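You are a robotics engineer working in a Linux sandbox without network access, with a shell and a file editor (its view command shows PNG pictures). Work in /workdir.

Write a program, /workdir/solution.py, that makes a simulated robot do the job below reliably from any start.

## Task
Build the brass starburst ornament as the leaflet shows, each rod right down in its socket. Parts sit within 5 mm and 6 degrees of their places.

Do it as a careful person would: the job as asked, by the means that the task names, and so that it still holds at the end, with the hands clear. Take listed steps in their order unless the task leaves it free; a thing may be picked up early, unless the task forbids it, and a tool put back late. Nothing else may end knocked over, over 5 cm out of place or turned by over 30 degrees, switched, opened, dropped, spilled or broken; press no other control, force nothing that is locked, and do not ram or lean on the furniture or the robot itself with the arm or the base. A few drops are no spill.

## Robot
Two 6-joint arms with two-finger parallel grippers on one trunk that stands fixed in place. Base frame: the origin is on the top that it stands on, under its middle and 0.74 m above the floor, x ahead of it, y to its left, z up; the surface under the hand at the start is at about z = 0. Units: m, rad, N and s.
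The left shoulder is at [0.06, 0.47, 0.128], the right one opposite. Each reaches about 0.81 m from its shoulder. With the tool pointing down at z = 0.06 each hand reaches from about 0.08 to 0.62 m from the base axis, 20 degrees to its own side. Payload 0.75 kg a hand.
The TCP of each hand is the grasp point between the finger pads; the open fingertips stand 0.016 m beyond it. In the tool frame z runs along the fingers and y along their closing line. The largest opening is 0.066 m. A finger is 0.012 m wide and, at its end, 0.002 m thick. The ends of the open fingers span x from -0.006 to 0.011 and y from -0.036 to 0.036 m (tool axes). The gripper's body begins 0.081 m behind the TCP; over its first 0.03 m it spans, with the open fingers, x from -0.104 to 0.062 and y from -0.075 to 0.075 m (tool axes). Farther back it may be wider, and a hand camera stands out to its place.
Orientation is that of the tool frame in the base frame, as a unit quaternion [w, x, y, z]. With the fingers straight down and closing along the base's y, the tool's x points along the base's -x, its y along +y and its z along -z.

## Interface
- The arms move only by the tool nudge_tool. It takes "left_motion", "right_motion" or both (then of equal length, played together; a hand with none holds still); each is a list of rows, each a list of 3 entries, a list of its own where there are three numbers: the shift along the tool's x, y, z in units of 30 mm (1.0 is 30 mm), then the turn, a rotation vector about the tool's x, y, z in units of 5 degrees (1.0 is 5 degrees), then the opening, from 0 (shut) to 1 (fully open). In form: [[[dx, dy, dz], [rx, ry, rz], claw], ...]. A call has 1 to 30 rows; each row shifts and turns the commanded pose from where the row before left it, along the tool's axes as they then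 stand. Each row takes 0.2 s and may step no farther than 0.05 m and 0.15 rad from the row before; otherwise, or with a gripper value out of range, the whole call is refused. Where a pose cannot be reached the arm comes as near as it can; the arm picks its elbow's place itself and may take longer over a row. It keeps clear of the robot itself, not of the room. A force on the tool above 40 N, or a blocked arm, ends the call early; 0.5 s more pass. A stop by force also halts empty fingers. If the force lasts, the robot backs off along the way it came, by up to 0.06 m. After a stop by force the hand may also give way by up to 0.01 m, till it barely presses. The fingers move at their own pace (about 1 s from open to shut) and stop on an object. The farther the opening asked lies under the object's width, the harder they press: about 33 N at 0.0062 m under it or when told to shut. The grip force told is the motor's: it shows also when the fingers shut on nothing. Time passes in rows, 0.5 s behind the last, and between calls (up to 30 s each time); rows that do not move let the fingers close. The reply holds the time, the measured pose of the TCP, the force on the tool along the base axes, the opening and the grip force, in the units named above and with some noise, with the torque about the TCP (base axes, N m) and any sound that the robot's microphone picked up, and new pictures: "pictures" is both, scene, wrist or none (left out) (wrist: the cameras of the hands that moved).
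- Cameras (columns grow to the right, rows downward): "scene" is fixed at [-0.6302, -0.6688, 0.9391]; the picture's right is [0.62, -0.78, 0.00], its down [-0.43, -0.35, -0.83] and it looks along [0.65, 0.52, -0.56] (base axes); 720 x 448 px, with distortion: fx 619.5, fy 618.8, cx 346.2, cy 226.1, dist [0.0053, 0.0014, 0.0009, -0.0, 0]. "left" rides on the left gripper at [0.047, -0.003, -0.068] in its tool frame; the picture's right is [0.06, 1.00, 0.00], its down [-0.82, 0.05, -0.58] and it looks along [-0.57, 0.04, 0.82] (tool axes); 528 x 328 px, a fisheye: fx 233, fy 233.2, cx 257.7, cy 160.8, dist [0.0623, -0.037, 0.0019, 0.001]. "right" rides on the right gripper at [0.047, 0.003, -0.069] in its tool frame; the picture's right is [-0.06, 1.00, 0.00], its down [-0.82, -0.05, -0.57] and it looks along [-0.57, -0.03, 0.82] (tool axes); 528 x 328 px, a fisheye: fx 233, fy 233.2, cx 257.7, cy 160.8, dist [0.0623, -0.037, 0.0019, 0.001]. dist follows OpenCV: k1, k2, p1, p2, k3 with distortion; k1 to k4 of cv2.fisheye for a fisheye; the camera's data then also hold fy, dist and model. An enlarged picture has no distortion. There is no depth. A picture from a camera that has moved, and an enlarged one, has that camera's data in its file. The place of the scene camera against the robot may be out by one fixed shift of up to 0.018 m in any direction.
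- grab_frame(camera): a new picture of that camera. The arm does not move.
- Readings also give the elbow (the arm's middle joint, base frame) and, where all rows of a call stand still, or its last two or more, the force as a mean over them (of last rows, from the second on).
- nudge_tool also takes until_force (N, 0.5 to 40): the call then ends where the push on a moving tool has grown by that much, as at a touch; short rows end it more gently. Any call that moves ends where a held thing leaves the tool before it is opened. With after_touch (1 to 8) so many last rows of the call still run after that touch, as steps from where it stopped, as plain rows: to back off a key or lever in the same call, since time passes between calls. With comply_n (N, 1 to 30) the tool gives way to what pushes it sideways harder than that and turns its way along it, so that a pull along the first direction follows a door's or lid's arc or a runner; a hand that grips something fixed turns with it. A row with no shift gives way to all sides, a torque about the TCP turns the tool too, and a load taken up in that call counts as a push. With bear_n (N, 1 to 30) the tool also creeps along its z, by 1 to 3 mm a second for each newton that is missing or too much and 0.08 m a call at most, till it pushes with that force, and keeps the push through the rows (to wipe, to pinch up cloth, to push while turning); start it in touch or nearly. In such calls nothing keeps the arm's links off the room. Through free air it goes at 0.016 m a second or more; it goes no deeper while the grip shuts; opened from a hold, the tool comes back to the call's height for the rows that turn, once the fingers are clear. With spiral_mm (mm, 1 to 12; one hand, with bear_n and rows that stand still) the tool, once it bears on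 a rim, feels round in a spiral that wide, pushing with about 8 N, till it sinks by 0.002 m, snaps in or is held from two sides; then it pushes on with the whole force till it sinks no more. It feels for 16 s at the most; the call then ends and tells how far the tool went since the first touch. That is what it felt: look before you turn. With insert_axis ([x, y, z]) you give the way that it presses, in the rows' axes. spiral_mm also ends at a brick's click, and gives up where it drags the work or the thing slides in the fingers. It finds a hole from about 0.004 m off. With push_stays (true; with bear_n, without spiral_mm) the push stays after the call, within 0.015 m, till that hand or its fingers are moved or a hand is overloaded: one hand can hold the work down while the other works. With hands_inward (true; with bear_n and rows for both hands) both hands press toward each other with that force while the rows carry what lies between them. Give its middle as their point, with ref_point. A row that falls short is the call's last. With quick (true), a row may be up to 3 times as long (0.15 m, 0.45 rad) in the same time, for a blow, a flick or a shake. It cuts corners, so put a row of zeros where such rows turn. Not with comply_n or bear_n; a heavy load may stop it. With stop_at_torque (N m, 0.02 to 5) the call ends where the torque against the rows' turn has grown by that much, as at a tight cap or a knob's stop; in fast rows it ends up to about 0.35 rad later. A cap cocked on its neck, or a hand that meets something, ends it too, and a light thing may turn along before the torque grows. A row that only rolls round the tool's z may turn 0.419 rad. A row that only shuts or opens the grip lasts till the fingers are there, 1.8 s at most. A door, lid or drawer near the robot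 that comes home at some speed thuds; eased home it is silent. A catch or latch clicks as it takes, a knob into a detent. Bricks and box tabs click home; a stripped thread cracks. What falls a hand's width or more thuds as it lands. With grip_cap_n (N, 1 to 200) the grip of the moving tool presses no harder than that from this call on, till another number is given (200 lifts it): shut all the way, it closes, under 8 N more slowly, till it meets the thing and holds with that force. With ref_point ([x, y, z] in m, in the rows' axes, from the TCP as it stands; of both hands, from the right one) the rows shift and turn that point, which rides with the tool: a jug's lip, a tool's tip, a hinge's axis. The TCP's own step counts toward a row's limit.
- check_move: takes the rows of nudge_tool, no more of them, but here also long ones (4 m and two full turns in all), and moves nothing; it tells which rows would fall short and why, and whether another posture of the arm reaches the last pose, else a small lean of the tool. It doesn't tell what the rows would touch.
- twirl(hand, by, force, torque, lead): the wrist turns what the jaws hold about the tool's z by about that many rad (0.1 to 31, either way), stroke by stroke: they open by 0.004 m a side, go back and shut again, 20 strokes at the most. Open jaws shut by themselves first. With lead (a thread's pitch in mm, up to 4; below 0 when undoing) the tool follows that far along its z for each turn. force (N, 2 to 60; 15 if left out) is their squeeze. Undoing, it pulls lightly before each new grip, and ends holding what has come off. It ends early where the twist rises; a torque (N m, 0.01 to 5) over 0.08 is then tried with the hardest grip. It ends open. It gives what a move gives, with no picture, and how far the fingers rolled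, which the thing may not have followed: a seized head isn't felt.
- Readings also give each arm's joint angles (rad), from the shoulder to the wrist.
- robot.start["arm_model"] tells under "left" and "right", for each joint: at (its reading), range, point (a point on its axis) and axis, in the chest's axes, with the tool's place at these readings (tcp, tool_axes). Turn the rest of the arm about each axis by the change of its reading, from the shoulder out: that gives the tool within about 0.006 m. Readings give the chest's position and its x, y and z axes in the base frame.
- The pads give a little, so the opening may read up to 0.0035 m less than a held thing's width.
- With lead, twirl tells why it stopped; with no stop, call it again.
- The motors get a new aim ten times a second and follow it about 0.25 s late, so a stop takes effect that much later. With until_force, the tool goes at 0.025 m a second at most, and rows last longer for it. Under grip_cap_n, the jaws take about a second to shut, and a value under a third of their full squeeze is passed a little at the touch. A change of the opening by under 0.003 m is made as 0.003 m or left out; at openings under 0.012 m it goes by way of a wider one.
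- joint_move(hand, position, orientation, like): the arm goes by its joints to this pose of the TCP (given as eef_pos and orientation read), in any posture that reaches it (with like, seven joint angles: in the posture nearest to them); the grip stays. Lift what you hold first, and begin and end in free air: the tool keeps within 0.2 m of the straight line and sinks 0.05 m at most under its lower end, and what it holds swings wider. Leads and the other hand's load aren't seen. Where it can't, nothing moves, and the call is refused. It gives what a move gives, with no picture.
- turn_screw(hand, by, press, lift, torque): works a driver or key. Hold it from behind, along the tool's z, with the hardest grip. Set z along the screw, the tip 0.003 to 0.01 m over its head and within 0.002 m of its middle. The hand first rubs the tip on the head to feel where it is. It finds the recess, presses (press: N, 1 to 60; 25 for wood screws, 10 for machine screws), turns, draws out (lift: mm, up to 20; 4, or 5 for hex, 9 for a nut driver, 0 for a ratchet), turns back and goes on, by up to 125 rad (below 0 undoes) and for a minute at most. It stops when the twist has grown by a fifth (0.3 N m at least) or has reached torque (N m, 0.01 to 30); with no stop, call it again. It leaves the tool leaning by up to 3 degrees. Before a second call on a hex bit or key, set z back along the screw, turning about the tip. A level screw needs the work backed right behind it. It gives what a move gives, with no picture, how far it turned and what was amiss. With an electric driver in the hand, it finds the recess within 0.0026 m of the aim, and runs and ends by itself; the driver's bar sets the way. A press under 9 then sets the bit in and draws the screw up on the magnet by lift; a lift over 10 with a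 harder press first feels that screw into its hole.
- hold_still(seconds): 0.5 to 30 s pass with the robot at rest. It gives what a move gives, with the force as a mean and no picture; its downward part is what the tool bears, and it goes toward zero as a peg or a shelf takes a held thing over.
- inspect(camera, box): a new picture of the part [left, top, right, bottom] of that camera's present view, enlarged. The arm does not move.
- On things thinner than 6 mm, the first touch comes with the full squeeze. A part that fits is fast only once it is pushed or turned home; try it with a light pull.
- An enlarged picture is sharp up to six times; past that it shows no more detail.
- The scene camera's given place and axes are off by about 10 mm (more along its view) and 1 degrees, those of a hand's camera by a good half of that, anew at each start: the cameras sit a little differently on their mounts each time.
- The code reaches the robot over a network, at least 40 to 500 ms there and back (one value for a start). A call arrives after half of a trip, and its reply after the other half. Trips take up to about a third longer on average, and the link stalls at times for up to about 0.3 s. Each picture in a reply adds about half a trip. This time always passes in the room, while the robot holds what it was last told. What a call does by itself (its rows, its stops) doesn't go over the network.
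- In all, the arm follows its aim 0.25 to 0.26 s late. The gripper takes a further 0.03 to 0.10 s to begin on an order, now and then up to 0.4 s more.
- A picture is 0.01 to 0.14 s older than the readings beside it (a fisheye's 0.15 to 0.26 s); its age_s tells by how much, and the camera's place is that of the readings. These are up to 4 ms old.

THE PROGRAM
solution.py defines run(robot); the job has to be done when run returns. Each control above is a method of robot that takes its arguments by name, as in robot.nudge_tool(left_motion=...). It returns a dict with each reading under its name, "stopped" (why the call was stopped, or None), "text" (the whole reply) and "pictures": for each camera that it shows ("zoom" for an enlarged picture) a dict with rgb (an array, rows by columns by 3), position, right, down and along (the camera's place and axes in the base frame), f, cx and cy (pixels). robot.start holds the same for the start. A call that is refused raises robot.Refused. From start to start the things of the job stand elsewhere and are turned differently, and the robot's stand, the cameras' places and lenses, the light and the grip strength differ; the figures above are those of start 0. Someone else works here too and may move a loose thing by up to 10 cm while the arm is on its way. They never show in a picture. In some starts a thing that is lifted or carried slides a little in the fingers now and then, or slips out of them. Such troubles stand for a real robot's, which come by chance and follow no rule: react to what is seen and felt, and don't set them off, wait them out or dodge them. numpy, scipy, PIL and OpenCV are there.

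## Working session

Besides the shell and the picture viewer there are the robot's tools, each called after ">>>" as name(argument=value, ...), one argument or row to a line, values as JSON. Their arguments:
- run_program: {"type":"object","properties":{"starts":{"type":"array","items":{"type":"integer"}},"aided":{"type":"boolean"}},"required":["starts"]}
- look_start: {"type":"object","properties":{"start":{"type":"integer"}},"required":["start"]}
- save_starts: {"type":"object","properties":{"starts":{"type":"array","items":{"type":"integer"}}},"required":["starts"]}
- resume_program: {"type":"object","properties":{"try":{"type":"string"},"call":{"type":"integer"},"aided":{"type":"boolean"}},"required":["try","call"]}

Start 0 reads:
time_s: 0.0
left_eef_pos: [0.2759, 0.2231, 0.3197]
left_orientation: [-0.006, 0.002, 1.0, 0.007]
left_force: [-0.8, 0.6, 0.3]
left_torque: [0.0, 0.01, 0.03]
left_grip_width: 0.0659
left_grasp_force: 0.0
left_joint angles: [0.853, -0.047, 0.0, 1.318, 0.0, 1.89, 0.848]
left_elbow: [0.0902, 0.4361, 0.4309]
right_eef_pos: [0.2789, -0.0713, 0.2839]
right_orientation: [-0.004, -0.004, 1.0, -0.009]
right_force: [0.3, 0.2, 0.2]
right_torque: [0.02, 0.01, 0.0]
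right_grip_width: 0.0659
right_grasp_force: 0.0
right_joint angles: [1.068, 0.428, 0.0, 0.777, 0.0, 1.957, 1.061]
right_elbow: [0.146, -0.3129, 0.3762]
chest position: [-0.0, 0.0002, 0.128]
chest axes: [[1.0, 0.0, 0.0], [0.0, 1.0, 0.0], [0.0, 0.0, 1.0]]
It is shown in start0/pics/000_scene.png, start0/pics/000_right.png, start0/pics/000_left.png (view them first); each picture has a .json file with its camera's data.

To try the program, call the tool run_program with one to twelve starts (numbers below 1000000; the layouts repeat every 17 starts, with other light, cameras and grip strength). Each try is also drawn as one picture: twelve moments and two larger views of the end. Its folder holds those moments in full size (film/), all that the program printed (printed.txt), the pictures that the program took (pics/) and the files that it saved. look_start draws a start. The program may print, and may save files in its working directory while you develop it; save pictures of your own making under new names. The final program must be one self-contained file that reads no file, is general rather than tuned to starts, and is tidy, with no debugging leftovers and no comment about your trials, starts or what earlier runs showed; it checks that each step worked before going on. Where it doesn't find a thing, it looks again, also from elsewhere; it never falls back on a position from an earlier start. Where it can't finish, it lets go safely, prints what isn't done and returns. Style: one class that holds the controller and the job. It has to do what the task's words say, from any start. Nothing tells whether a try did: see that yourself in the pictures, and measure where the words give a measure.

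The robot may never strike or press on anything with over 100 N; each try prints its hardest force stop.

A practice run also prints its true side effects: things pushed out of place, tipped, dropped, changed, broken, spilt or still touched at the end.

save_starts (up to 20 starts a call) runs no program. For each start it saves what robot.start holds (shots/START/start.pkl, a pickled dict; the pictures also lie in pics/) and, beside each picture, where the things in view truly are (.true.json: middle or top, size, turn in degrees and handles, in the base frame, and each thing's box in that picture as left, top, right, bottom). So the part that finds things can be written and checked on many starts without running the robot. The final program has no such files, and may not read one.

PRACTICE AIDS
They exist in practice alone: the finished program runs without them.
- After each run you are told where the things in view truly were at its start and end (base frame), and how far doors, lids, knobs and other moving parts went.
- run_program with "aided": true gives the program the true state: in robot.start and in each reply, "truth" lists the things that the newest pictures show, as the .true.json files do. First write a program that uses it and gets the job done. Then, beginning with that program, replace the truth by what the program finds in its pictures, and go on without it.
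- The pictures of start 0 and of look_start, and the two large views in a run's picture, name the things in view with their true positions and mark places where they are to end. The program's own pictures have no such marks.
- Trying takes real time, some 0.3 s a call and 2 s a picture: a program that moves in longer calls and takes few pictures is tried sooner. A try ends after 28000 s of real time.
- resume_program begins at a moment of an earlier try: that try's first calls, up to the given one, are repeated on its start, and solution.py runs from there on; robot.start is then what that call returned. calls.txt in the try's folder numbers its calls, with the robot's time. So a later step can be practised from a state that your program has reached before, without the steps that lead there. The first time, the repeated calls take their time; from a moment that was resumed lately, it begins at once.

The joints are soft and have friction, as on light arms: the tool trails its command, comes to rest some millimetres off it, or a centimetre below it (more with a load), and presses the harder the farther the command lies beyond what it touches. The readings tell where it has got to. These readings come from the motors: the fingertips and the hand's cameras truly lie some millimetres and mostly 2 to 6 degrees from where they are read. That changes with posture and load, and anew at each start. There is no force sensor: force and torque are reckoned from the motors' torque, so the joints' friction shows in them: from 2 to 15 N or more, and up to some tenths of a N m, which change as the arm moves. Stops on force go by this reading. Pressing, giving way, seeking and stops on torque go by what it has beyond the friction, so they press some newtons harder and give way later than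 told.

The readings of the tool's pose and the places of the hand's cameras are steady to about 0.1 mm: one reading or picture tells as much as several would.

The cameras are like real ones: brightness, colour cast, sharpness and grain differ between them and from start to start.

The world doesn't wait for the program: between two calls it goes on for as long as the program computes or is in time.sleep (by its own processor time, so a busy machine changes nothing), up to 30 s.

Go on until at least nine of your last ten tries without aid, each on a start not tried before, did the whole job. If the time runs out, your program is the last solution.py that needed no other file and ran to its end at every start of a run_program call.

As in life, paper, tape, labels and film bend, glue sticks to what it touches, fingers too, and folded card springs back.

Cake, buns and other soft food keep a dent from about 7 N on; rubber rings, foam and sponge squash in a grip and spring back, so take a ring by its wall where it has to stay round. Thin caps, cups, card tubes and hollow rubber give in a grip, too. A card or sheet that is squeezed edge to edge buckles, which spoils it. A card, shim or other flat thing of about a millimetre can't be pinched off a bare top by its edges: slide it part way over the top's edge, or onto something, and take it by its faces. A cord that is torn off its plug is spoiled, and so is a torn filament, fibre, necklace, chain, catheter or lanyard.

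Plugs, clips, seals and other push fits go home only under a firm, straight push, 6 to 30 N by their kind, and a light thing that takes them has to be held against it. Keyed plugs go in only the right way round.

```bash
cd /workdir; ls -laR . | head -60; for f in start0/pics/*.json; do echo $f; cat $f; echo; done; nproc; free -g; python3 -c "import cv2, numpy, scipy; print(cv2.__version__, numpy.__version__, scipy.__version__)"
```

```text
.:
total 16
drwxr-xr-x  4 agent agent 4096 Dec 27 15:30 .
drwxr-xr-x 22 root  root  4096 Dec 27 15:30 ..
drwxr-xr-x  2 agent agent 4096 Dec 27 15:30 pics
drwxr-xr-x  3 agent agent 4096 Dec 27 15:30 start0

./pics:
total 8
drwxr-xr-x 2 agent agent 4096 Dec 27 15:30 .
drwxr-xr-x 4 agent agent 4096 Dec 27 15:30 ..

./start0:
total 12
drwxr-xr-x 3 agent agent 4096 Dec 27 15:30 .
drwxr-xr-x 4 agent agent 4096 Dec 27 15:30 ..
drwxr-xr-x 2 agent agent 4096 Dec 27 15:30 pics

./start0/pics:
total 1036
drwxr-xr-x 2 agent agent   4096 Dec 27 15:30 .
drwxr-xr-x 3 agent agent   4096 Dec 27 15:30 ..
-rw-r--r-- 1 agent agent    271 Jan  1  1970 000_left.json
-rw-r--r-- 1 agent agent 263437 Jan  1  1970 000_left.png
-rw-r--r-- 1 agent agent    273 Jan  1  1970 000_right.json
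-rw-r--r-- 1 agent agent 284672 Jan  1  1970 000_right.png
-rw-r--r-- 1 agent agent    274 Jan  1  1970 000_scene.json
-rw-r--r-- 1 agent agent 485964 Jan  1  1970 000_scene.png
start0/pics/000_left.json
{"position": [0.2295, 0.2189, 0.3889], "right": [-0.0556, 0.9984, 0.015], "down": [0.8234, 0.0373, 0.5661], "along": [0.5647, 0.0439, -0.8242], "f": 233.0, "cx": 257.7, "cy": 160.8, "fy": 233.2, "dist": [0.0623, -0.037, 0.0019, 0.001], "model": "fisheye", "age_s": 0.175}
start0/pics/000_right.json
{"position": [0.2326, -0.067, 0.3528], "right": [0.0541, 0.9983, -0.0179], "down": [0.8223, -0.0344, 0.568], "along": [0.5665, -0.0454, -0.8228], "f": 233.0, "cx": 257.7, "cy": 160.8, "fy": 233.2, "dist": [0.0623, -0.037, 0.0019, 0.001], "model": "fisheye", "age_s": 0.188}
start0/pics/000_scene.json
{"position": [-0.6302, -0.6688, 0.9391], "right": [0.6224, -0.7827, 0.0], "down": [-0.4344, -0.3454, -0.8319], "along": [0.6511, 0.5178, -0.555], "f": 619.5, "cx": 346.2, "cy": 226.1, "fy": 618.8, "dist": [0.0053, 0.0014, 0.0009, -0.0, 0], "model": "radial", "age_s": 0.136}
2
               total        used        free      shared  buff/cache   available
Mem:               3           0           3           0           0           3
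Swap:              0           0           0
4.12.0 2.3.5 1.16.1
```

View /workdir/start0/pics/000_scene.png

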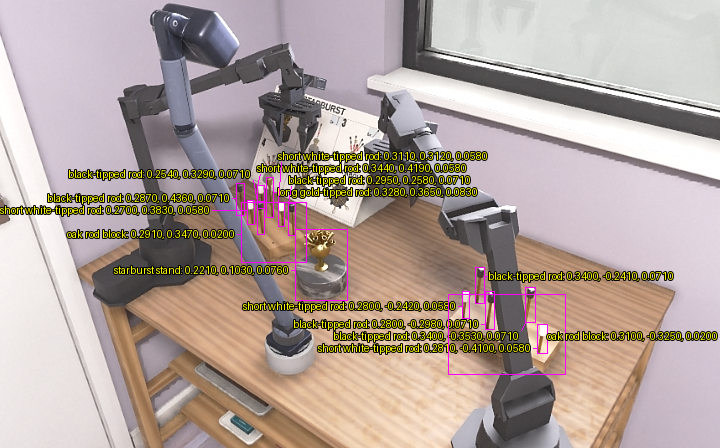

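View /workdir/start0/pics/000_right.png

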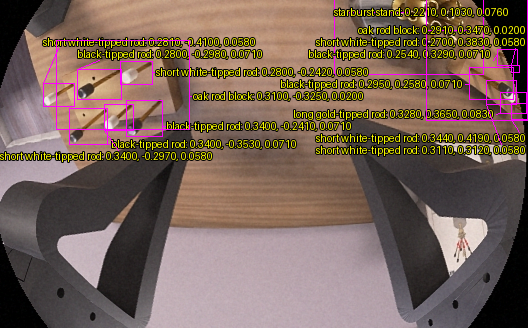

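View /workdir/start0/pics/000_left.png

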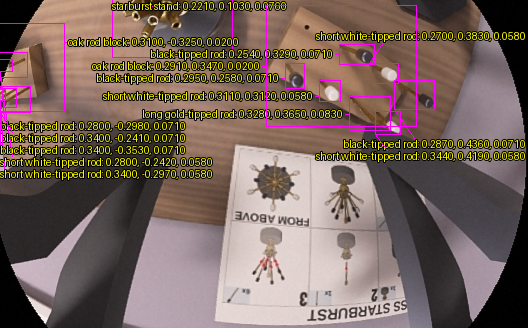

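>>> save_starts(
  starts=[0,1,2,3,4,5,6,7,8,9,10,11,12,13,14,15,16],
)

```text
shots/0: start.pkl, pics/000_scene.true.json, pics/000_right.true.json, pics/000_left.true.json
shots/1: start.pkl, pics/000_scene.true.json, pics/000_right.true.json, pics/000_left.true.json
shots/2: start.pkl, pics/000_scene.true.json, pics/000_right.true.json, pics/000_left.true.json
shots/3: start.pkl, pics/000_scene.true.json, pics/000_right.true.json, pics/000_left.true.json
shots/4: start.pkl, pics/000_scene.true.json, pics/000_right.true.json, pics/000_left.true.json
shots/5: start.pkl, pics/000_scene.true.json, pics/000_right.true.json, pics/000_left.true.json
shots/6: start.pkl, pics/000_scene.true.json, pics/000_right.true.json, pics/000_left.true.json
shots/7: start.pkl, pics/000_scene.true.json, pics/000_right.true.json, pics/000_left.true.json
shots/8: start.pkl, pics/000_scene.true.json, pics/000_right.true.json, pics/000_left.true.json
shots/9: start.pkl, pics/000_scene.true.json, pics/000_right.true.json, pics/000_left.true.json
shots/10: start.pkl, pics/000_scene.true.json, pics/000_right.true.json, pics/000_left.true.json
shots/11: start.pkl, pics/000_scene.true.json, pics/000_right.true.json, pics/000_left.true.json
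shots/12: start.pkl, pics/000_scene.true.json, pics/000_right.true.json, pics/000_left.true.json
shots/13: start.pkl, pics/000_scene.true.json, pics/000_right.true.json, pics/000_left.true.json
shots/14: start.pkl, pics/000_scene.true.json, pics/000_right.true.json, pics/000_left.true.json
shots/15: start.pkl, pics/000_scene.true.json, pics/000_right.true.json, pics/000_left.true.json
shots/16: start.pkl, pics/000_scene.true.json, pics/000_right.true.json, pics/000_left.true.json
```

>>> look_start(
  start=1,
)

```text
time_s: 0.0
left_eef_pos: [0.3233, 0.1429, 0.2397]
left_orientation: [-0.007, 0.003, 1.0, 0.009]
left_force: [0.2, -0.5, 0.4]
left_torque: [0.01, -0.05, 0.01]
left_grip_width: 0.0659
left_grasp_force: 0.0
left_joint angles: [0.892, 0.229, 0.0, 1.234, 0.0, 1.702, 0.887]
left_elbow: [0.139, 0.3718, 0.4071]
right_eef_pos: [0.3437, -0.0727, 0.2382]
right_orientation: [-0.007, -0.004, 1.0, -0.01]
right_force: [-1.2, 0.0, 1.1]
right_torque: [0.04, 0.01, 0.01]
right_grip_width: 0.0659
right_grasp_force: 0.1
right_joint angles: [0.951, 0.538, 0.0, 0.754, 0.0, 1.874, 0.941]
right_elbow: [0.1791, -0.3029, 0.3548]
chest position: [0.0, 0.0002, 0.1278]
chest axes: [[1.0, -0.0004, 0.0], [0.0004, 1.0, 0.0], [0.0, 0.0, 1.0]]
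head pan, tilt: [0.07, 0.963]
pictures: runs/002_start1/pics/000_scene.png, runs/002_start1/pics/000_right.png, runs/002_start1/pics/000_left.png
```

```bash
cd /workdir; ls -R shots/0; for f in shots/0/pics/*.true.json; do echo $f; cat $f; echo; done; python3 -c "
import pickle
d=pickle.load(open('shots/0/start.pkl','rb'))
for k,v in d.items():
    if k=='pictures':
        for c,p in v.items():
            print(c,{kk:(vv if kk!='rgb' else vv.shape) for kk,vv in p.items()})
    else: print(k,v)
"
```

```text
shots/0:
pics
start.pkl

shots/0/pics:
000_left.json
000_left.png
000_left.true.json
000_right.json
000_right.png
000_right.true.json
000_scene.json
000_scene.png
000_scene.true.json
shots/0/pics/000_left.true.json
{"time_s": 0.0, "things": [{"name": "starburst stand", "centre": [0.221, 0.103, 0.076], "size": [0.12, 0.12, 0.151], "yaw": -165.0, "tilt": 0, "foot_top_z": [0.0, 0.151], "box": [112, -44, 232, 57]}, {"name": "long gold-tipped rod", "centre": [0.328, 0.365, 0.083], "size": [0.014, 0.014, 0.15], "yaw": -107.0, "tilt": 0, "foot_top_z": [0.008, 0.158], "box": [349, 96, 390, 130]}, {"name": "black-tipped rod", "centre": [0.287, 0.436, 0.071], "size": [0.014, 0.014, 0.125], "yaw": -107.0, "tilt": 0, "foot_top_z": [0.008, 0.133], "box": [394, 80, 434, 109]}, {"name": "black-tipped rod", "centre": [0.254, 0.329, 0.071], "size": [0.014, 0.014, 0.125], "yaw": -107.0, "tilt": 0, "foot_top_z": [0.008, 0.133], "box": [339, 44, 374, 64]}, {"name": "black-tipped rod", "centre": [0.295, 0.258, 0.071], "size": [0.014, 0.014, 0.125], "yaw": -107.0, "tilt": 0, "foot_top_z": [0.008, 0.133], "box": [285, 63, 304, 88]}, {"name": "black-tipped rod", "centre": [0.28, -0.298, 0.071], "size": [0.014, 0.014, 0.125], "yaw": -90.0, "tilt": 0, "foot_top_z": [0.008, 0.133], "box":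 [-3, 59, 12, 71]}, {"name": "black-tipped rod", "centre": [0.34, -0.241, 0.071], "size": [0.014, 0.014, 0.125], "yaw": -90.0, "tilt": 0, "foot_top_z": [0.008, 0.133], "box": [-5, 86, 30, 112]}, {"name": "black-tipped rod", "centre": [0.34, -0.353, 0.071], "size": [0.014, 0.014, 0.125], "yaw": -90.0, "tilt": 0, "foot_top_z": [0.008, 0.133], "box": [-9, 89, 5, 100]}, {"name": "short white-tipped rod", "centre": [0.27, 0.383, 0.058], "size": [0.014, 0.014, 0.1], "yaw": -107.0, "tilt": 0, "foot_top_z": [0.008, 0.108], "box": [369, 63, 398, 83]}, {"name": "short white-tipped rod", "centre": [0.344, 0.419, 0.058], "size": [0.014, 0.014, 0.1], "yaw": -107.0, "tilt": 0, "foot_top_z": [0.008, 0.108], "box": [375, 111, 400, 134]}, {"name": "short white-tipped rod", "centre": [0.311, 0.312, 0.058], "size": [0.014, 0.014, 0.1], "yaw": -107.0, "tilt": 0, "foot_top_z": [0.008, 0.108], "box": [319, 80, 340, 101]}, {"name": "short white-tipped rod", "centre": [0.28, -0.242, 0.058], "size": [0.014, 0.014, 0.1], "yaw": -90.0, "tilt": 0, "foot_top_z": [0.008, 0.108], "box": [-3, 52, 27, 77]}, {"name": "short white-tipped rod", "centre": [0.281, -0.41, 0.058], "size": [0.014, 0.014, 0.1], "yaw": -90.0, "tilt": 0, "foot_top_z": [0.008, 0.108]}, {"name": "short white-tipped rod", "centre": [0.34, -0.297, 0.058], "size": [0.014, 0.014, 0.1], "yaw": -90.0, "tilt": 0, "foot_top_z": [0.008, 0.108], "box": [-8, 88, 16, 107]}, {"name": "oak rod block", "centre": [0.291, 0.347, 0.02], "size": [0.21, 0.104, 0.04], "yaw": -107.0, "tilt": 0, "foot_top_z": [0.0, 0.04], "box": [266, 5, 416, 126]}, {"name": "oak rod block", "centre": [0.31, -0.325, 0.02], "size": [0.21, 0.104, 0.04], "yaw": -90.0, "tilt": 0, "foot_top_z": [0.0, 0.04], "box": [-10, 23, 64, 111]}]}
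shots/0/pics/000_right.true.json
{"time_s": 0.0, "things": [{"name": "starburst stand", "centre": [0.221, 0.103, 0.076], "size": [0.12, 0.12, 0.151], "yaw": -165.0, "tilt": 0, "foot_top_z": [0.0, 0.151], "box": [334, -55, 483, 74]}, {"name": "long gold-tipped rod", "centre": [0.328, 0.365, 0.083], "size": [0.014, 0.014, 0.15], "yaw": -107.0, "tilt": 0, "foot_top_z": [0.008, 0.158], "box": [500, 92, 526, 113]}, {"name": "black-tipped rod", "centre": [0.287, 0.436, 0.071], "size": [0.014, 0.014, 0.125], "yaw": -107.0, "tilt": 0, "foot_top_z": [0.008, 0.133]}, {"name": "black-tipped rod", "centre": [0.254, 0.329, 0.071], "size": [0.014, 0.014, 0.125], "yaw": -107.0, "tilt": 0, "foot_top_z": [0.008, 0.133], "box": [497, 49, 517, 65]}, {"name": "black-tipped rod", "centre": [0.295, 0.258, 0.071], "size": [0.014, 0.014, 0.125], "yaw": -107.0, "tilt": 0, "foot_top_z": [0.008, 0.133], "box": [469, 67, 513, 99]}, {"name": "black-tipped rod", "centre": [0.28, -0.298, 0.071], "size": [0.014, 0.014, 0.125], "yaw": -90.0, "tilt": 0, "foot_top_z": [0.008, 0.133], "box": [77, 69, 121, 99]}, {"name": "black-tipped rod", "centre": [0.34, -0.241, 0.071], "size": [0.014, 0.014, 0.125], "yaw": -90.0, "tilt": 0, "foot_top_z": [0.008, 0.133], "box": [126, 100, 162, 136]}, {"name": "black-tipped rod", "centre": [0.34, -0.353, 0.071], "size": [0.014, 0.014, 0.125], "yaw": -90.0, "tilt": 0, "foot_top_z": [0.008, 0.133], "box": [69, 108, 107, 144]}, {"name": "short white-tipped rod", "centre": [0.27, 0.383, 0.058], "size": [0.014, 0.014, 0.1], "yaw": -107.0, "tilt": 0, "foot_top_z": [0.008, 0.108], "box": [511, 65, 519, 72]}, {"name": "short white-tipped rod", "centre": [0.344, 0.419, 0.058], "size": [0.014, 0.014, 0.1], "yaw": -107.0, "tilt": 0, "foot_top_z": [0.008, 0.108], "box": [511, 103, 527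, 119]}, {"name": "short white-tipped rod", "centre": [0.311, 0.312, 0.058], "size": [0.014, 0.014, 0.1], "yaw": -107.0, "tilt": 0, "foot_top_z": [0.008, 0.108], "box": [486, 80, 516, 104]}, {"name": "short white-tipped rod", "centre": [0.28, -0.242, 0.058], "size": [0.014, 0.014, 0.1], "yaw": -90.0, "tilt": 0, "foot_top_z": [0.008, 0.108], "box": [120, 61, 152, 84]}, {"name": "short white-tipped rod", "centre": [0.281, -0.41, 0.058], "size": [0.014, 0.014, 0.1], "yaw": -90.0, "tilt": 0, "foot_top_z": [0.008, 0.108], "box": [43, 83, 74, 106]}, {"name": "short white-tipped rod", "centre": [0.34, -0.297, 0.058], "size": [0.014, 0.014, 0.1], "yaw": -90.0, "tilt": 0, "foot_top_z": [0.008, 0.108], "box": [104, 104, 133, 130]}, {"name": "oak rod block", "centre": [0.291, 0.347, 0.02], "size": [0.21, 0.104, 0.04], "yaw": -107.0, "tilt": 0, "foot_top_z": [0.0, 0.04], "box": [426, -3, 527, 120]}, {"name": "oak rod block", "centre": [0.31, -0.325, 0.02], "size": [0.21, 0.104, 0.04], "yaw": -90.0, "tilt": 0, "foot_top_z": [0.0, 0.04], "box": [56, 40, 189, 129]}]}
shots/0/pics/000_scene.true.json
{"time_s": 0.0, "things": [{"name": "starburst stand", "centre": [0.221, 0.103, 0.076], "size": [0.12, 0.12, 0.151], "yaw": -165.0, "tilt": 0, "foot_top_z": [0.0, 0.151], "box": [295, 229, 347, 300]}, {"name": "long gold-tipped rod", "centre": [0.328, 0.365, 0.083], "size": [0.014, 0.014, 0.15], "yaw": -107.0, "tilt": 0, "foot_top_z": [0.008, 0.158], "box": [266, 177, 273, 217]}, {"name": "black-tipped rod", "centre": [0.287, 0.436, 0.071], "size": [0.014, 0.014, 0.125], "yaw": -107.0, "tilt": 0, "foot_top_z": [0.008, 0.133], "box": [236, 183, 244, 215]}, {"name": "black-tipped rod", "centre": [0.254, 0.329, 0.071], "size": [0.014, 0.014, 0.125], "yaw": -107.0, "tilt": 0, "foot_top_z": [0.008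, 0.133], "box": [257, 201, 264, 234]}, {"name": "black-tipped rod", "centre": [0.295, 0.258, 0.071], "size": [0.014, 0.014, 0.125], "yaw": -107.0, "tilt": 0, "foot_top_z": [0.008, 0.133], "box": [288, 203, 295, 235]}, {"name": "black-tipped rod", "centre": [0.28, -0.298, 0.071], "size": [0.014, 0.014, 0.125], "yaw": -90.0, "tilt": 0, "foot_top_z": [0.008, 0.133], "box": [485, 291, 494, 329]}, {"name": "black-tipped rod", "centre": [0.34, -0.241, 0.071], "size": [0.014, 0.014, 0.125], "yaw": -90.0, "tilt": 0, "foot_top_z": [0.008, 0.133], "box": [475, 267, 484, 303]}, {"name": "black-tipped rod", "centre": [0.34, -0.353, 0.071], "size": [0.014, 0.014, 0.125], "yaw": -90.0, "tilt": 0, "foot_top_z": [0.008, 0.133], "box": [525, 287, 535, 322]}, {"name": "short white-tipped rod", "centre": [0.27, 0.383, 0.058], "size": [0.014, 0.014, 0.1], "yaw": -107.0, "tilt": 0, "foot_top_z": [0.008, 0.108], "box": [247, 200, 254, 224]}, {"name": "short white-tipped rod", "centre": [0.344, 0.419, 0.058], "size": [0.014, 0.014, 0.1], "yaw": -107.0, "tilt": 0, "foot_top_z": [0.008, 0.108], "box": [257, 185, 264, 208]}, {"name": "short white-tipped rod", "centre": [0.311, 0.312, 0.058], "size": [0.014, 0.014, 0.1], "yaw": -107.0, "tilt": 0, "foot_top_z": [0.008, 0.108], "box": [278, 202, 284, 226]}, {"name": "short white-tipped rod", "centre": [0.28, -0.242, 0.058], "size": [0.014, 0.014, 0.1], "yaw": -90.0, "tilt": 0, "foot_top_z": [0.008, 0.108], "box": [462, 291, 469, 318]}, {"name": "short white-tipped rod", "centre": [0.281, -0.41, 0.058], "size": [0.014, 0.014, 0.1], "yaw": -90.0, "tilt": 0, "foot_top_z": [0.008, 0.108], "box": [537, 324, 547, 353]}, {"name": "short white-tipped rod", "centre": [0.34, -0.297, 0.058], "size": [0.014, 0.014, 0.1], "yaw": -90.0, "tilt": 0, "foot_top_z":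 [0.008, 0.108]}, {"name": "oak rod block", "centre": [0.291, 0.347, 0.02], "size": [0.21, 0.104, 0.04], "yaw": -107.0, "tilt": 0, "foot_top_z": [0.0, 0.04], "box": [241, 202, 306, 262]}, {"name": "oak rod block", "centre": [0.31, -0.325, 0.02], "size": [0.21, 0.104, 0.04], "yaw": -90.0, "tilt": 0, "foot_top_z": [0.0, 0.04], "box": [448, 294, 565, 374]}]}
stopped None
text time_s: 0.0
left_eef_pos: [0.2759, 0.2231, 0.3197]
left_orientation: [-0.006, 0.002, 1.0, 0.007]
left_force: [-0.8, 0.6, 0.3]
left_torque: [0.0, 0.01, 0.03]
left_grip_width: 0.0659
left_grasp_force: 0.0
left_joint angles: [0.853, -0.047, 0.0, 1.318, 0.0, 1.89, 0.848]
left_elbow: [0.0902, 0.4361, 0.4309]
right_eef_pos: [0.2789, -0.0713, 0.2839]
right_orientation: [-0.004, -0.004, 1.0, -0.009]
right_force: [0.3, 0.2, 0.2]
right_torque: [0.02, 0.01, 0.0]
right_grip_width: 0.0659
right_grasp_force: 0.0
right_joint angles: [1.068, 0.428, 0.0, 0.777, 0.0, 1.957, 1.061]
right_elbow: [0.146, -0.3129, 0.3762]
chest position: [-0.0, 0.0002, 0.128]
chest axes: [[1.0, 0.0, 0.0], [0.0, 1.0, 0.0], [0.0, 0.0, 1.0]]
time_s 0.0
left_eef_pos [0.2759, 0.2231, 0.3197]
left_orientation [-0.006, 0.002, 1.0, 0.007]
left_force [-0.8, 0.6, 0.3]
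left_torque [0.0, 0.01, 0.03]
left_grip_width 0.0659
left_grasp_force 0.0
left_joint angles [0.853, -0.047, 0.0, 1.318, 0.0, 1.89, 0.848]
left_elbow [0.0902, 0.4361, 0.4309]
right_eef_pos [0.2789, -0.0713, 0.2839]
right_orientation [-0.004, -0.004, 1.0, -0.009]
right_force [0.3, 0.2, 0.2]
right_torque [0.02, 0.01, 0.0]
right_grip_width 0.0659
right_grasp_force 0.0
right_joint angles [1.068, 0.428, 0.0, 0.777, 0.0, 1.957, 1.061]
right_elbow [0.146, -0.3129, 0.3762]
chest position [-0.0, 0.0002, 0.128]
chest axes [[1.0, 0.0, 0.0], [0.0, 1.0, 0.0], [0.0, 0.0, 1.0]]
scene {'position': array([-0.6302, -0.6688,  0.9391]), 'right': array([ 0.6224, -0.7827,  0.    ]), 'down': array([-0.4344, -0.3454, -0.8319]), 'along': array([ 0.6511,  0.5178, -0.555 ]), 'f': 619.5, 'cx': 346.2, 'cy': 226.1, 'fy': 618.8, 'dist': array([ 0.0053,  0.0014,  0.0009, -0.    ,  0.    ]), 'model': 'radial', 'age_s': 0.136, 'rgb': (448, 720, 3)}
right {'position': array([ 0.2326, -0.067 ,  0.3528]), 'right': array([ 0.0541,  0.9983, -0.0179]), 'down': array([ 0.8223, -0.0344,  0.568 ]), 'along': array([ 0.5665, -0.0454, -0.8228]), 'f': 233.0, 'cx': 257.7, 'cy': 160.8, 'fy': 233.2, 'dist': array([ 0.0623, -0.037 ,  0.0019,  0.001 ]), 'model': 'fisheye', 'age_s': 0.188, 'rgb': (328, 528, 3)}
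left {'position': array([0.2295, 0.2189, 0.3889]), 'right': array([-0.0556,  0.9984,  0.015 ]), 'down': array([0.8234, 0.0373, 0.5661]), 'along': array([ 0.5647,  0.0439, -0.8242]), 'f': 233.0, 'cx': 257.7, 'cy': 160.8, 'fy': 233.2, 'dist': array([ 0.0623, -0.037 ,  0.0019,  0.001 ]), 'model': 'fisheye', 'age_s': 0.175, 'rgb': (328, 528, 3)}
arm_model {'left': {'at': [0.85294, -0.04747, 0.0, 1.31737, -0.00017, 1.89106, 0.84875], 'range': [[-3.05433, 3.05433], [-1.81514, 1.22173], [0.0, 0.0], [0.03491, 3.10669], [-3.05433, 3.05433], [-1.8326, 2.19911], [-3.05433, 3.05433]], 'point': [[0.06, 0.47, -0.048], [0.06, 0.47, 0.0], [0.06, 0.47, 0.0], [0.0898, 0.4359, 0.3025], [0.2154, 0.2921, 0.3618], [0.2782, 0.2201, 0.3915], [0.2769, 0.2217, 0.2867]], 'axis': [[0.0, 0.0, -1.0], [0.7532, 0.6578, 0.0], [0.0, 0.0, 0.0], [0.7532, 0.6578, 0.0], [-0.6282, 0.7193, -0.2964], [0.7531, 0.6579, 0.0002], [0.0125, -0.0147, 0.9998]], 'slides': [False, False, False, False, False, False, False], 'tcp': [0.2758, 0.2231, 0.1917], 'tool_axes': [[-0.9999, 0.0031, 0.0117], [0.0033, 0.9999, 0.0146], [-0.0117, 0.0147, -0.9998]]}, 'right': {'at': [1.06901, 0.4283, 0.0, 0.77632, 0.0007, 1.95704, 1.06168], 'range': [[-3.05433, 3.05433], [-1.81514, 1.22173], [0.0, 0.0], [0.03491, 3.10669], [-3.05433, 3.05433], [-1.8326, 2.19911], [-3.05433, 3.05433]], 'point': [[0.06, -0.47, -0.048], [0.06, -0.47, 0.0], [0.06, -0.47, 0.0], [0.146, -0.3133, 0.2482], [0.2358, -0.1496, 0.3198], [0.2807, -0.0677, 0.3556], [0.2797, -0.0695, 0.2509]], 'axis': [[0.0, 0.0, 1.0], [-0.8767, 0.481, 0.0], [0.0, 0.0, 0.0], [-0.8767, 0.481, 0.0], [0.4491, 0.8186, 0.3581], [-0.8768, 0.4808, 0.0007], [-0.0103, -0.0172, -0.9998]], 'slides': [False, False, False, False, False, False, False], 'tcp': [0.2788, -0.0711, 0.1559], 'tool_axes':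 [[-0.9999, -0.0067, 0.0096], [-0.0068, 0.9998, -0.0171], [-0.0095, -0.0172, -0.9998]]}}
```

View /workdir/runs/002_start1/pics/000_scene.png

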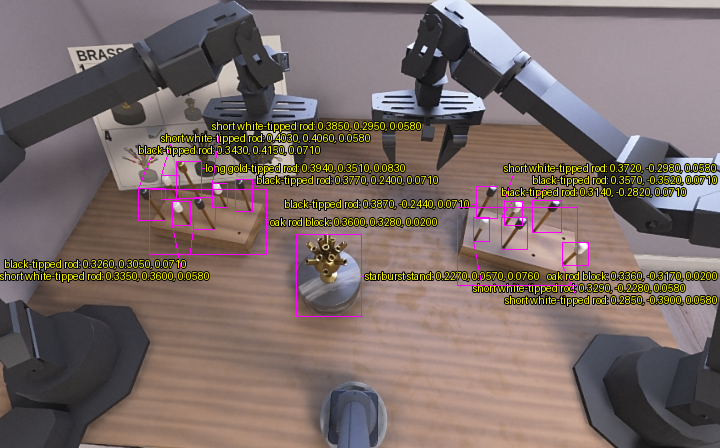

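```bash
cd /workdir; mkdir -p dev; cat > dev/mont.py <<'E'
import pickle, numpy as np, cv2, json
ims=[]
for s in range(17):
    d=pickle.load(open(f'shots/{s}/start.pkl','rb'))
    p=d['pictures']
    print(s,list(p.keys()),{c:(p[c]['rgb'].shape,np.round(p[c]['position'],2).tolist(),p[c]['f']) for c in p if c=='scene'}, d['left_eef_pos'],d['right_eef_pos'], d['chest position'], d['chest axes'][0], [k for k in d if 'head' in k], p['left']['f'],p['right']['f'],p['left']['rgb'].shape)
    im=cv2.cvtColor(p['scene']['rgb'],cv2.COLOR_RGB2BGR)
    im=cv2.resize(im,(720,448))
    cv2.putText(im,str(s),(10,30),0,1,(0,0,255),2)
    ims.append(im)
ims.append(ims[0]*0)
for k in range(3):
    g=ims[k*6:k*6+6]
    cv2.imwrite(f'dev/m{k}.png',np.vstack([np.hstack(g[i:i+2]) for i in (0,2,4)]))
for s in range(17):
    seen={}
    for c in ('scene','left','right'):
        t=json.load(open(f'shots/{s}/pics/000_{c}.true.json'))
        for th in t['things']:
            seen[(th['name'],tuple(th['centre']))]=th
    print(s,[(k[0][:9],k[1][:2],v['yaw'],v['size']) for k,v in seen.items() if 'rod block' in k[0] or 'stand' in k[0]], len(seen), set(k[0] for k in seen))
E
python3 dev/mont.py
```

```text
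0 ['scene', 'right', 'left'] {'scene': ((448, 720, 3), [-0.63, -0.67, 0.94], 619.5)} [0.2759, 0.2231, 0.3197] [0.2789, -0.0713, 0.2839] [-0.0, 0.0002, 0.128] [1.0, 0.0, 0.0] [] 233.0 233.0 (328, 528, 3)
1 ['scene', 'right', 'left'] {'scene': ((448, 720, 3), [-0.07, 0.01, 0.63], 344.8)} [0.3233, 0.1429, 0.2397] [0.3437, -0.0727, 0.2382] [0.0, 0.0002, 0.1278] [1.0, -0.0004, 0.0] ['head pan, tilt'] 233.0 233.0 (328, 528, 3)
2 ['scene', 'right', 'left'] {'scene': ((448, 720, 3), [-0.42, -0.51, 0.77], 619.5)} [0.3951, 0.4695, 0.2304] [0.3426, -0.0818, 0.2385] [-0.0, -0.0, 0.1279] [1.0, -0.0004, 0.0] [] 233.0 233.0 (328, 528, 3)
3 ['scene', 'right', 'left'] {'scene': ((448, 720, 3), [-0.34, -0.5, 0.75], 619.5)} [0.3326, 0.1172, 0.2385] [0.3194, -0.1494, 0.2396] [-0.0002, 0.0001, 0.128] [1.0, -0.0004, 0.0] [] 233.0 233.0 (328, 528, 3)
4 ['scene', 'right', 'left'] {'scene': ((448, 720, 3), [-0.12, 0.03, 1.11], 619.5)} [0.3166, 0.1568, 0.2397] [0.3352, -0.1074, 0.2389] [0.0001, -0.0001, 0.1281] [1.0, -0.0004, 0.0] [] 233.0 233.0 (328, 528, 3)
5 ['scene', 'right', 'left'] {'scene': ((448, 720, 3), [-0.37, -1.23, 1.21], 619.5)} [0.3309, 0.1231, 0.2393] [0.295, -0.1954, 0.3068] [-0.0001, 0.0002, 0.1279] [1.0, -0.0004, 0.0] [] 233.0 233.0 (328, 528, 3)
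6 ['scene', 'right', 'left'] {'scene': ((448, 720, 3), [-0.13, -0.64, 0.78], 501.4)} [0.342, 0.2414, 0.2406] [0.2823, -0.0553, 0.2741] [-0.0, -0.0002, 0.1279] [1.0, -0.0004, 0.0] [] 233.0 233.0 (328, 528, 3)
7 ['scene', 'right', 'left'] {'scene': ((448, 720, 3), [-0.4, -0.5, 0.77], 619.5)} [0.3193, 0.1518, 0.2397] [0.3204, -0.1459, 0.24] [-0.0001, 0.0001, 0.1281] [1.0, -0.0004, 0.0] [] 233.0 233.0 (328, 528, 3)
8 ['scene', 'right', 'left'] {'scene': ((448, 720, 3), [-0.33, -0.56, 0.75], 596.0)} [0.2893, 0.2044, 0.2741] [0.3482, -0.055, 0.2397] [-0.0, 0.0, 0.1281] [1.0, -0.0004, 0.0] [] 233.0 233.0 (328, 528, 3)
9 ['scene', 'right', 'left'] {'scene': ((448, 720, 3), [-0.52, -0.76, 0.97], 619.5)} [0.3184, 0.154, 0.2396] [0.3308, -0.1212, 0.2392] [0.0001, 0.0001, 0.1279] [1.0, -0.0004, 0.0] [] 233.0 233.0 (328, 528, 3)
10 ['scene', 'right', 'left'] {'scene': ((448, 720, 3), [-0.94, -1.27, 1.52], 619.5)} [0.3369, 0.2476, 0.2706] [0.2811, -0.059, 0.2648] [-0.0001, 0.0001, 0.1279] [1.0, -0.0004, 0.0] [] 233.0 233.0 (328, 528, 3)
11 ['scene', 'right', 'left'] {'scene': ((448, 720, 3), [-0.23, -0.67, 0.79], 575.5)} [0.3026, 0.1842, 0.2772] [0.3958, -0.4685, 0.2713] [-0.0002, -0.0, 0.128] [1.0, 0.0, 0.0] [] 233.0 233.0 (328, 528, 3)
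12 ['scene', 'right', 'left'] {'scene': ((448, 720, 3), [-0.62, -1.04, 1.17], 619.5)} [0.3058, 0.1779, 0.2401] [0.342, -0.0817, 0.239] [0.0002, 0.0, 0.1281] [1.0, -0.0004, 0.0] [] 233.0 233.0 (328, 528, 3)
13 ['scene', 'right', 'left'] {'scene': ((448, 720, 3), [-0.27, -0.77, 0.38], 619.5)} [0.3455, 0.2349, 0.2402] [0.2798, -0.0683, 0.2841] [0.0001, -0.0001, 0.1281] [1.0, -0.0004, 0.0] [] 233.0 233.0 (328, 528, 3)
14 ['scene', 'right', 'left'] {'scene': ((448, 720, 3), [-0.14, 0.1, 1.1], 619.5)} [0.327, 0.1343, 0.2698] [0.3233, -0.1399, 0.2396] [-0.0001, 0.0001, 0.1281] [1.0, 0.0, 0.0] [] 233.0 233.0 (328, 528, 3)
15 ['scene', 'right', 'left'] {'scene': ((448, 720, 3), [-0.12, -0.18, 1.42], 619.5)} [0.3234, 0.1395, 0.2396] [0.3268, -0.1318, 0.2393] [-0.0001, -0.0, 0.128] [1.0, -0.0004, 0.0] [] 233.0 233.0 (328, 528, 3)
16 ['scene', 'right', 'left'] {'scene': ((448, 720, 3), [-0.57, -0.75, 0.85], 619.5)} [0.3084, 0.1738, 0.2402] [0.3393, -0.0919, 0.2389] [0.0001, -0.0001, 0.1279] [1.0, 0.0, 0.0] [] 233.0 233.0 (328, 528, 3)
0 [('starburst', (0.221, 0.103), -165.0, [0.12, 0.12, 0.151]), ('oak rod b', (0.291, 0.347), -107.0, [0.21, 0.104, 0.04]), ('oak rod b', (0.31, -0.325), -90.0, [0.21, 0.104, 0.04])] 16 {'starburst stand', 'long gold-tipped rod', 'black-tipped rod', 'short white-tipped rod', 'oak rod block'}
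1 [('starburst', (0.227, 0.057), -147.0, [0.12, 0.12, 0.151]), ('oak rod b', (0.36, 0.328), -99.0, [0.21, 0.104, 0.04]), ('oak rod b', (0.336, -0.317), -105.0, [0.21, 0.104, 0.04])] 16 {'starburst stand', 'long gold-tipped rod', 'black-tipped rod', 'short white-tipped rod', 'oak rod block'}
2 [('starburst', (0.173, 0.061), -97.0, [0.12, 0.12, 0.151]), ('oak rod b', (0.24, 0.329), -85.0, [0.21, 0.104, 0.04]), ('oak rod b', (0.253, -0.348), -102.0, [0.21, 0.104, 0.04])] 16 {'starburst stand', 'long gold-tipped rod', 'black-tipped rod', 'short white-tipped rod', 'starburst leaflet', 'oak rod block'}
3 [('starburst', (0.266, -0.022), -132.0, [0.12, 0.12, 0.151]), ('oak rod b', (0.307, -0.316), -84.0, [0.21, 0.104, 0.04]), ('oak rod b', (0.295, 0.326), -81.0, [0.21, 0.104, 0.04])] 16 {'starburst stand', 'long gold-tipped rod', 'black-tipped rod', 'short white-tipped rod', 'oak rod block'}
4 [('starburst', (0.28, 0.086), 131.0, [0.12, 0.12, 0.151]), ('oak rod b', (0.309, 0.336), -81.0, [0.21, 0.104, 0.04]), ('oak rod b', (0.309, -0.338), -103.0, [0.21, 0.104, 0.04])] 16 {'starburst stand', 'long gold-tipped rod', 'black-tipped rod', 'short white-tipped rod', 'oak rod block'}
5 [('starburst', (0.267, -0.055), 58.0, [0.12, 0.12, 0.151]), ('oak rod b', (0.337, 0.287), -95.0, [0.21, 0.104, 0.04]), ('oak rod b', (0.316, -0.392), -90.0, [0.21, 0.104, 0.04])] 16 {'starburst stand', 'long gold-tipped rod', 'black-tipped rod', 'short white-tipped rod', 'oak rod block'}
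6 [('starburst', (0.274, 0.08), -159.0, [0.12, 0.12, 0.151]), ('oak rod b', (0.295, 0.343), -85.0, [0.21, 0.104, 0.04])] 16 {'starburst stand', 'long gold-tipped rod', 'black-tipped rod', 'short white-tipped rod', 'starburst leaflet', 'oak rod block'}
7 [('starburst', (0.163, -0.003), -44.0, [0.12, 0.12, 0.151]), ('oak rod b', (0.278, -0.306), -91.0, [0.21, 0.104, 0.04]), ('oak rod b', (0.316, 0.338), -93.0, [0.21, 0.104, 0.04])] 16 {'starburst stand', 'long gold-tipped rod', 'black-tipped rod', 'short white-tipped rod', 'oak rod block'}
8 [('starburst', (0.22, 0.094), -132.0, [0.12, 0.12, 0.151]), ('oak rod b', (0.274, 0.317), -88.0, [0.21, 0.104, 0.04])] 16 {'starburst stand', 'long gold-tipped rod', 'black-tipped rod', 'short white-tipped rod', 'starburst leaflet', 'oak rod block'}
9 [('starburst', (0.199, 0.012), 110.0, [0.12, 0.12, 0.151]), ('oak rod b', (0.32, 0.336), -88.0, [0.21, 0.104, 0.04]), ('oak rod b', (0.281, -0.331), -103.0, [0.21, 0.104, 0.04])] 16 {'starburst stand', 'long gold-tipped rod', 'black-tipped rod', 'short white-tipped rod', 'oak rod block'}
10 [('starburst', (0.257, 0.084), 76.0, [0.12, 0.12, 0.151]), ('oak rod b', (0.367, 0.338), -88.0, [0.21, 0.104, 0.04])] 16 {'starburst stand', 'long gold-tipped rod', 'black-tipped rod', 'short white-tipped rod', 'starburst leaflet', 'oak rod block'}
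11 [('starburst', (0.131, 0.044), 4.0, [0.12, 0.12, 0.151]), ('oak rod b', (0.208, 0.331), -98.0, [0.21, 0.104, 0.04])] 16 {'starburst stand', 'long gold-tipped rod', 'black-tipped rod', 'short white-tipped rod', 'starburst leaflet', 'oak rod block'}
12 [('starburst', (0.279, 0.096), -98.0, [0.12, 0.12, 0.151]), ('oak rod b', (0.284, 0.33), -96.0, [0.21, 0.104, 0.04]), ('oak rod b', (0.317, -0.309), -96.0, [0.21, 0.104, 0.04])] 16 {'starburst stand', 'long gold-tipped rod', 'black-tipped rod', 'short white-tipped rod', 'oak rod block'}
13 [('starburst', (0.284, 0.097), -133.0, [0.12, 0.12, 0.151]), ('oak rod b', (0.293, 0.342), -113.0, [0.21, 0.104, 0.04])] 16 {'starburst stand', 'long gold-tipped rod', 'black-tipped rod', 'short white-tipped rod', 'starburst leaflet', 'oak rod block'}
14 [('starburst', (0.268, -0.011), -111.0, [0.12, 0.12, 0.151]), ('oak rod b', (0.316, -0.311), -86.0, [0.21, 0.104, 0.04]), ('oak rod b', (0.291, 0.335), -95.0, [0.21, 0.104, 0.04])] 16 {'starburst stand', 'long gold-tipped rod', 'black-tipped rod', 'short white-tipped rod', 'oak rod block'}
15 [('starburst', (0.302, 0.04), 140.0, [0.12, 0.12, 0.151]), ('oak rod b', (0.354, 0.294), -91.0, [0.21, 0.104, 0.04]), ('oak rod b', (0.363, -0.379), -96.0, [0.21, 0.104, 0.04])] 16 {'starburst stand', 'long gold-tipped rod', 'black-tipped rod', 'short white-tipped rod', 'oak rod block'}
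16 [('starburst', (0.295, 0.102), 170.0, [0.12, 0.12, 0.151]), ('oak rod b', (0.305, 0.332), -82.0, [0.21, 0.104, 0.04]), ('oak rod b', (0.266, -0.315), -93.0, [0.21, 0.104, 0.04])] 16 {'starburst stand', 'long gold-tipped rod', 'black-tipped rod', 'short white-tipped rod', 'oak rod block'}
```

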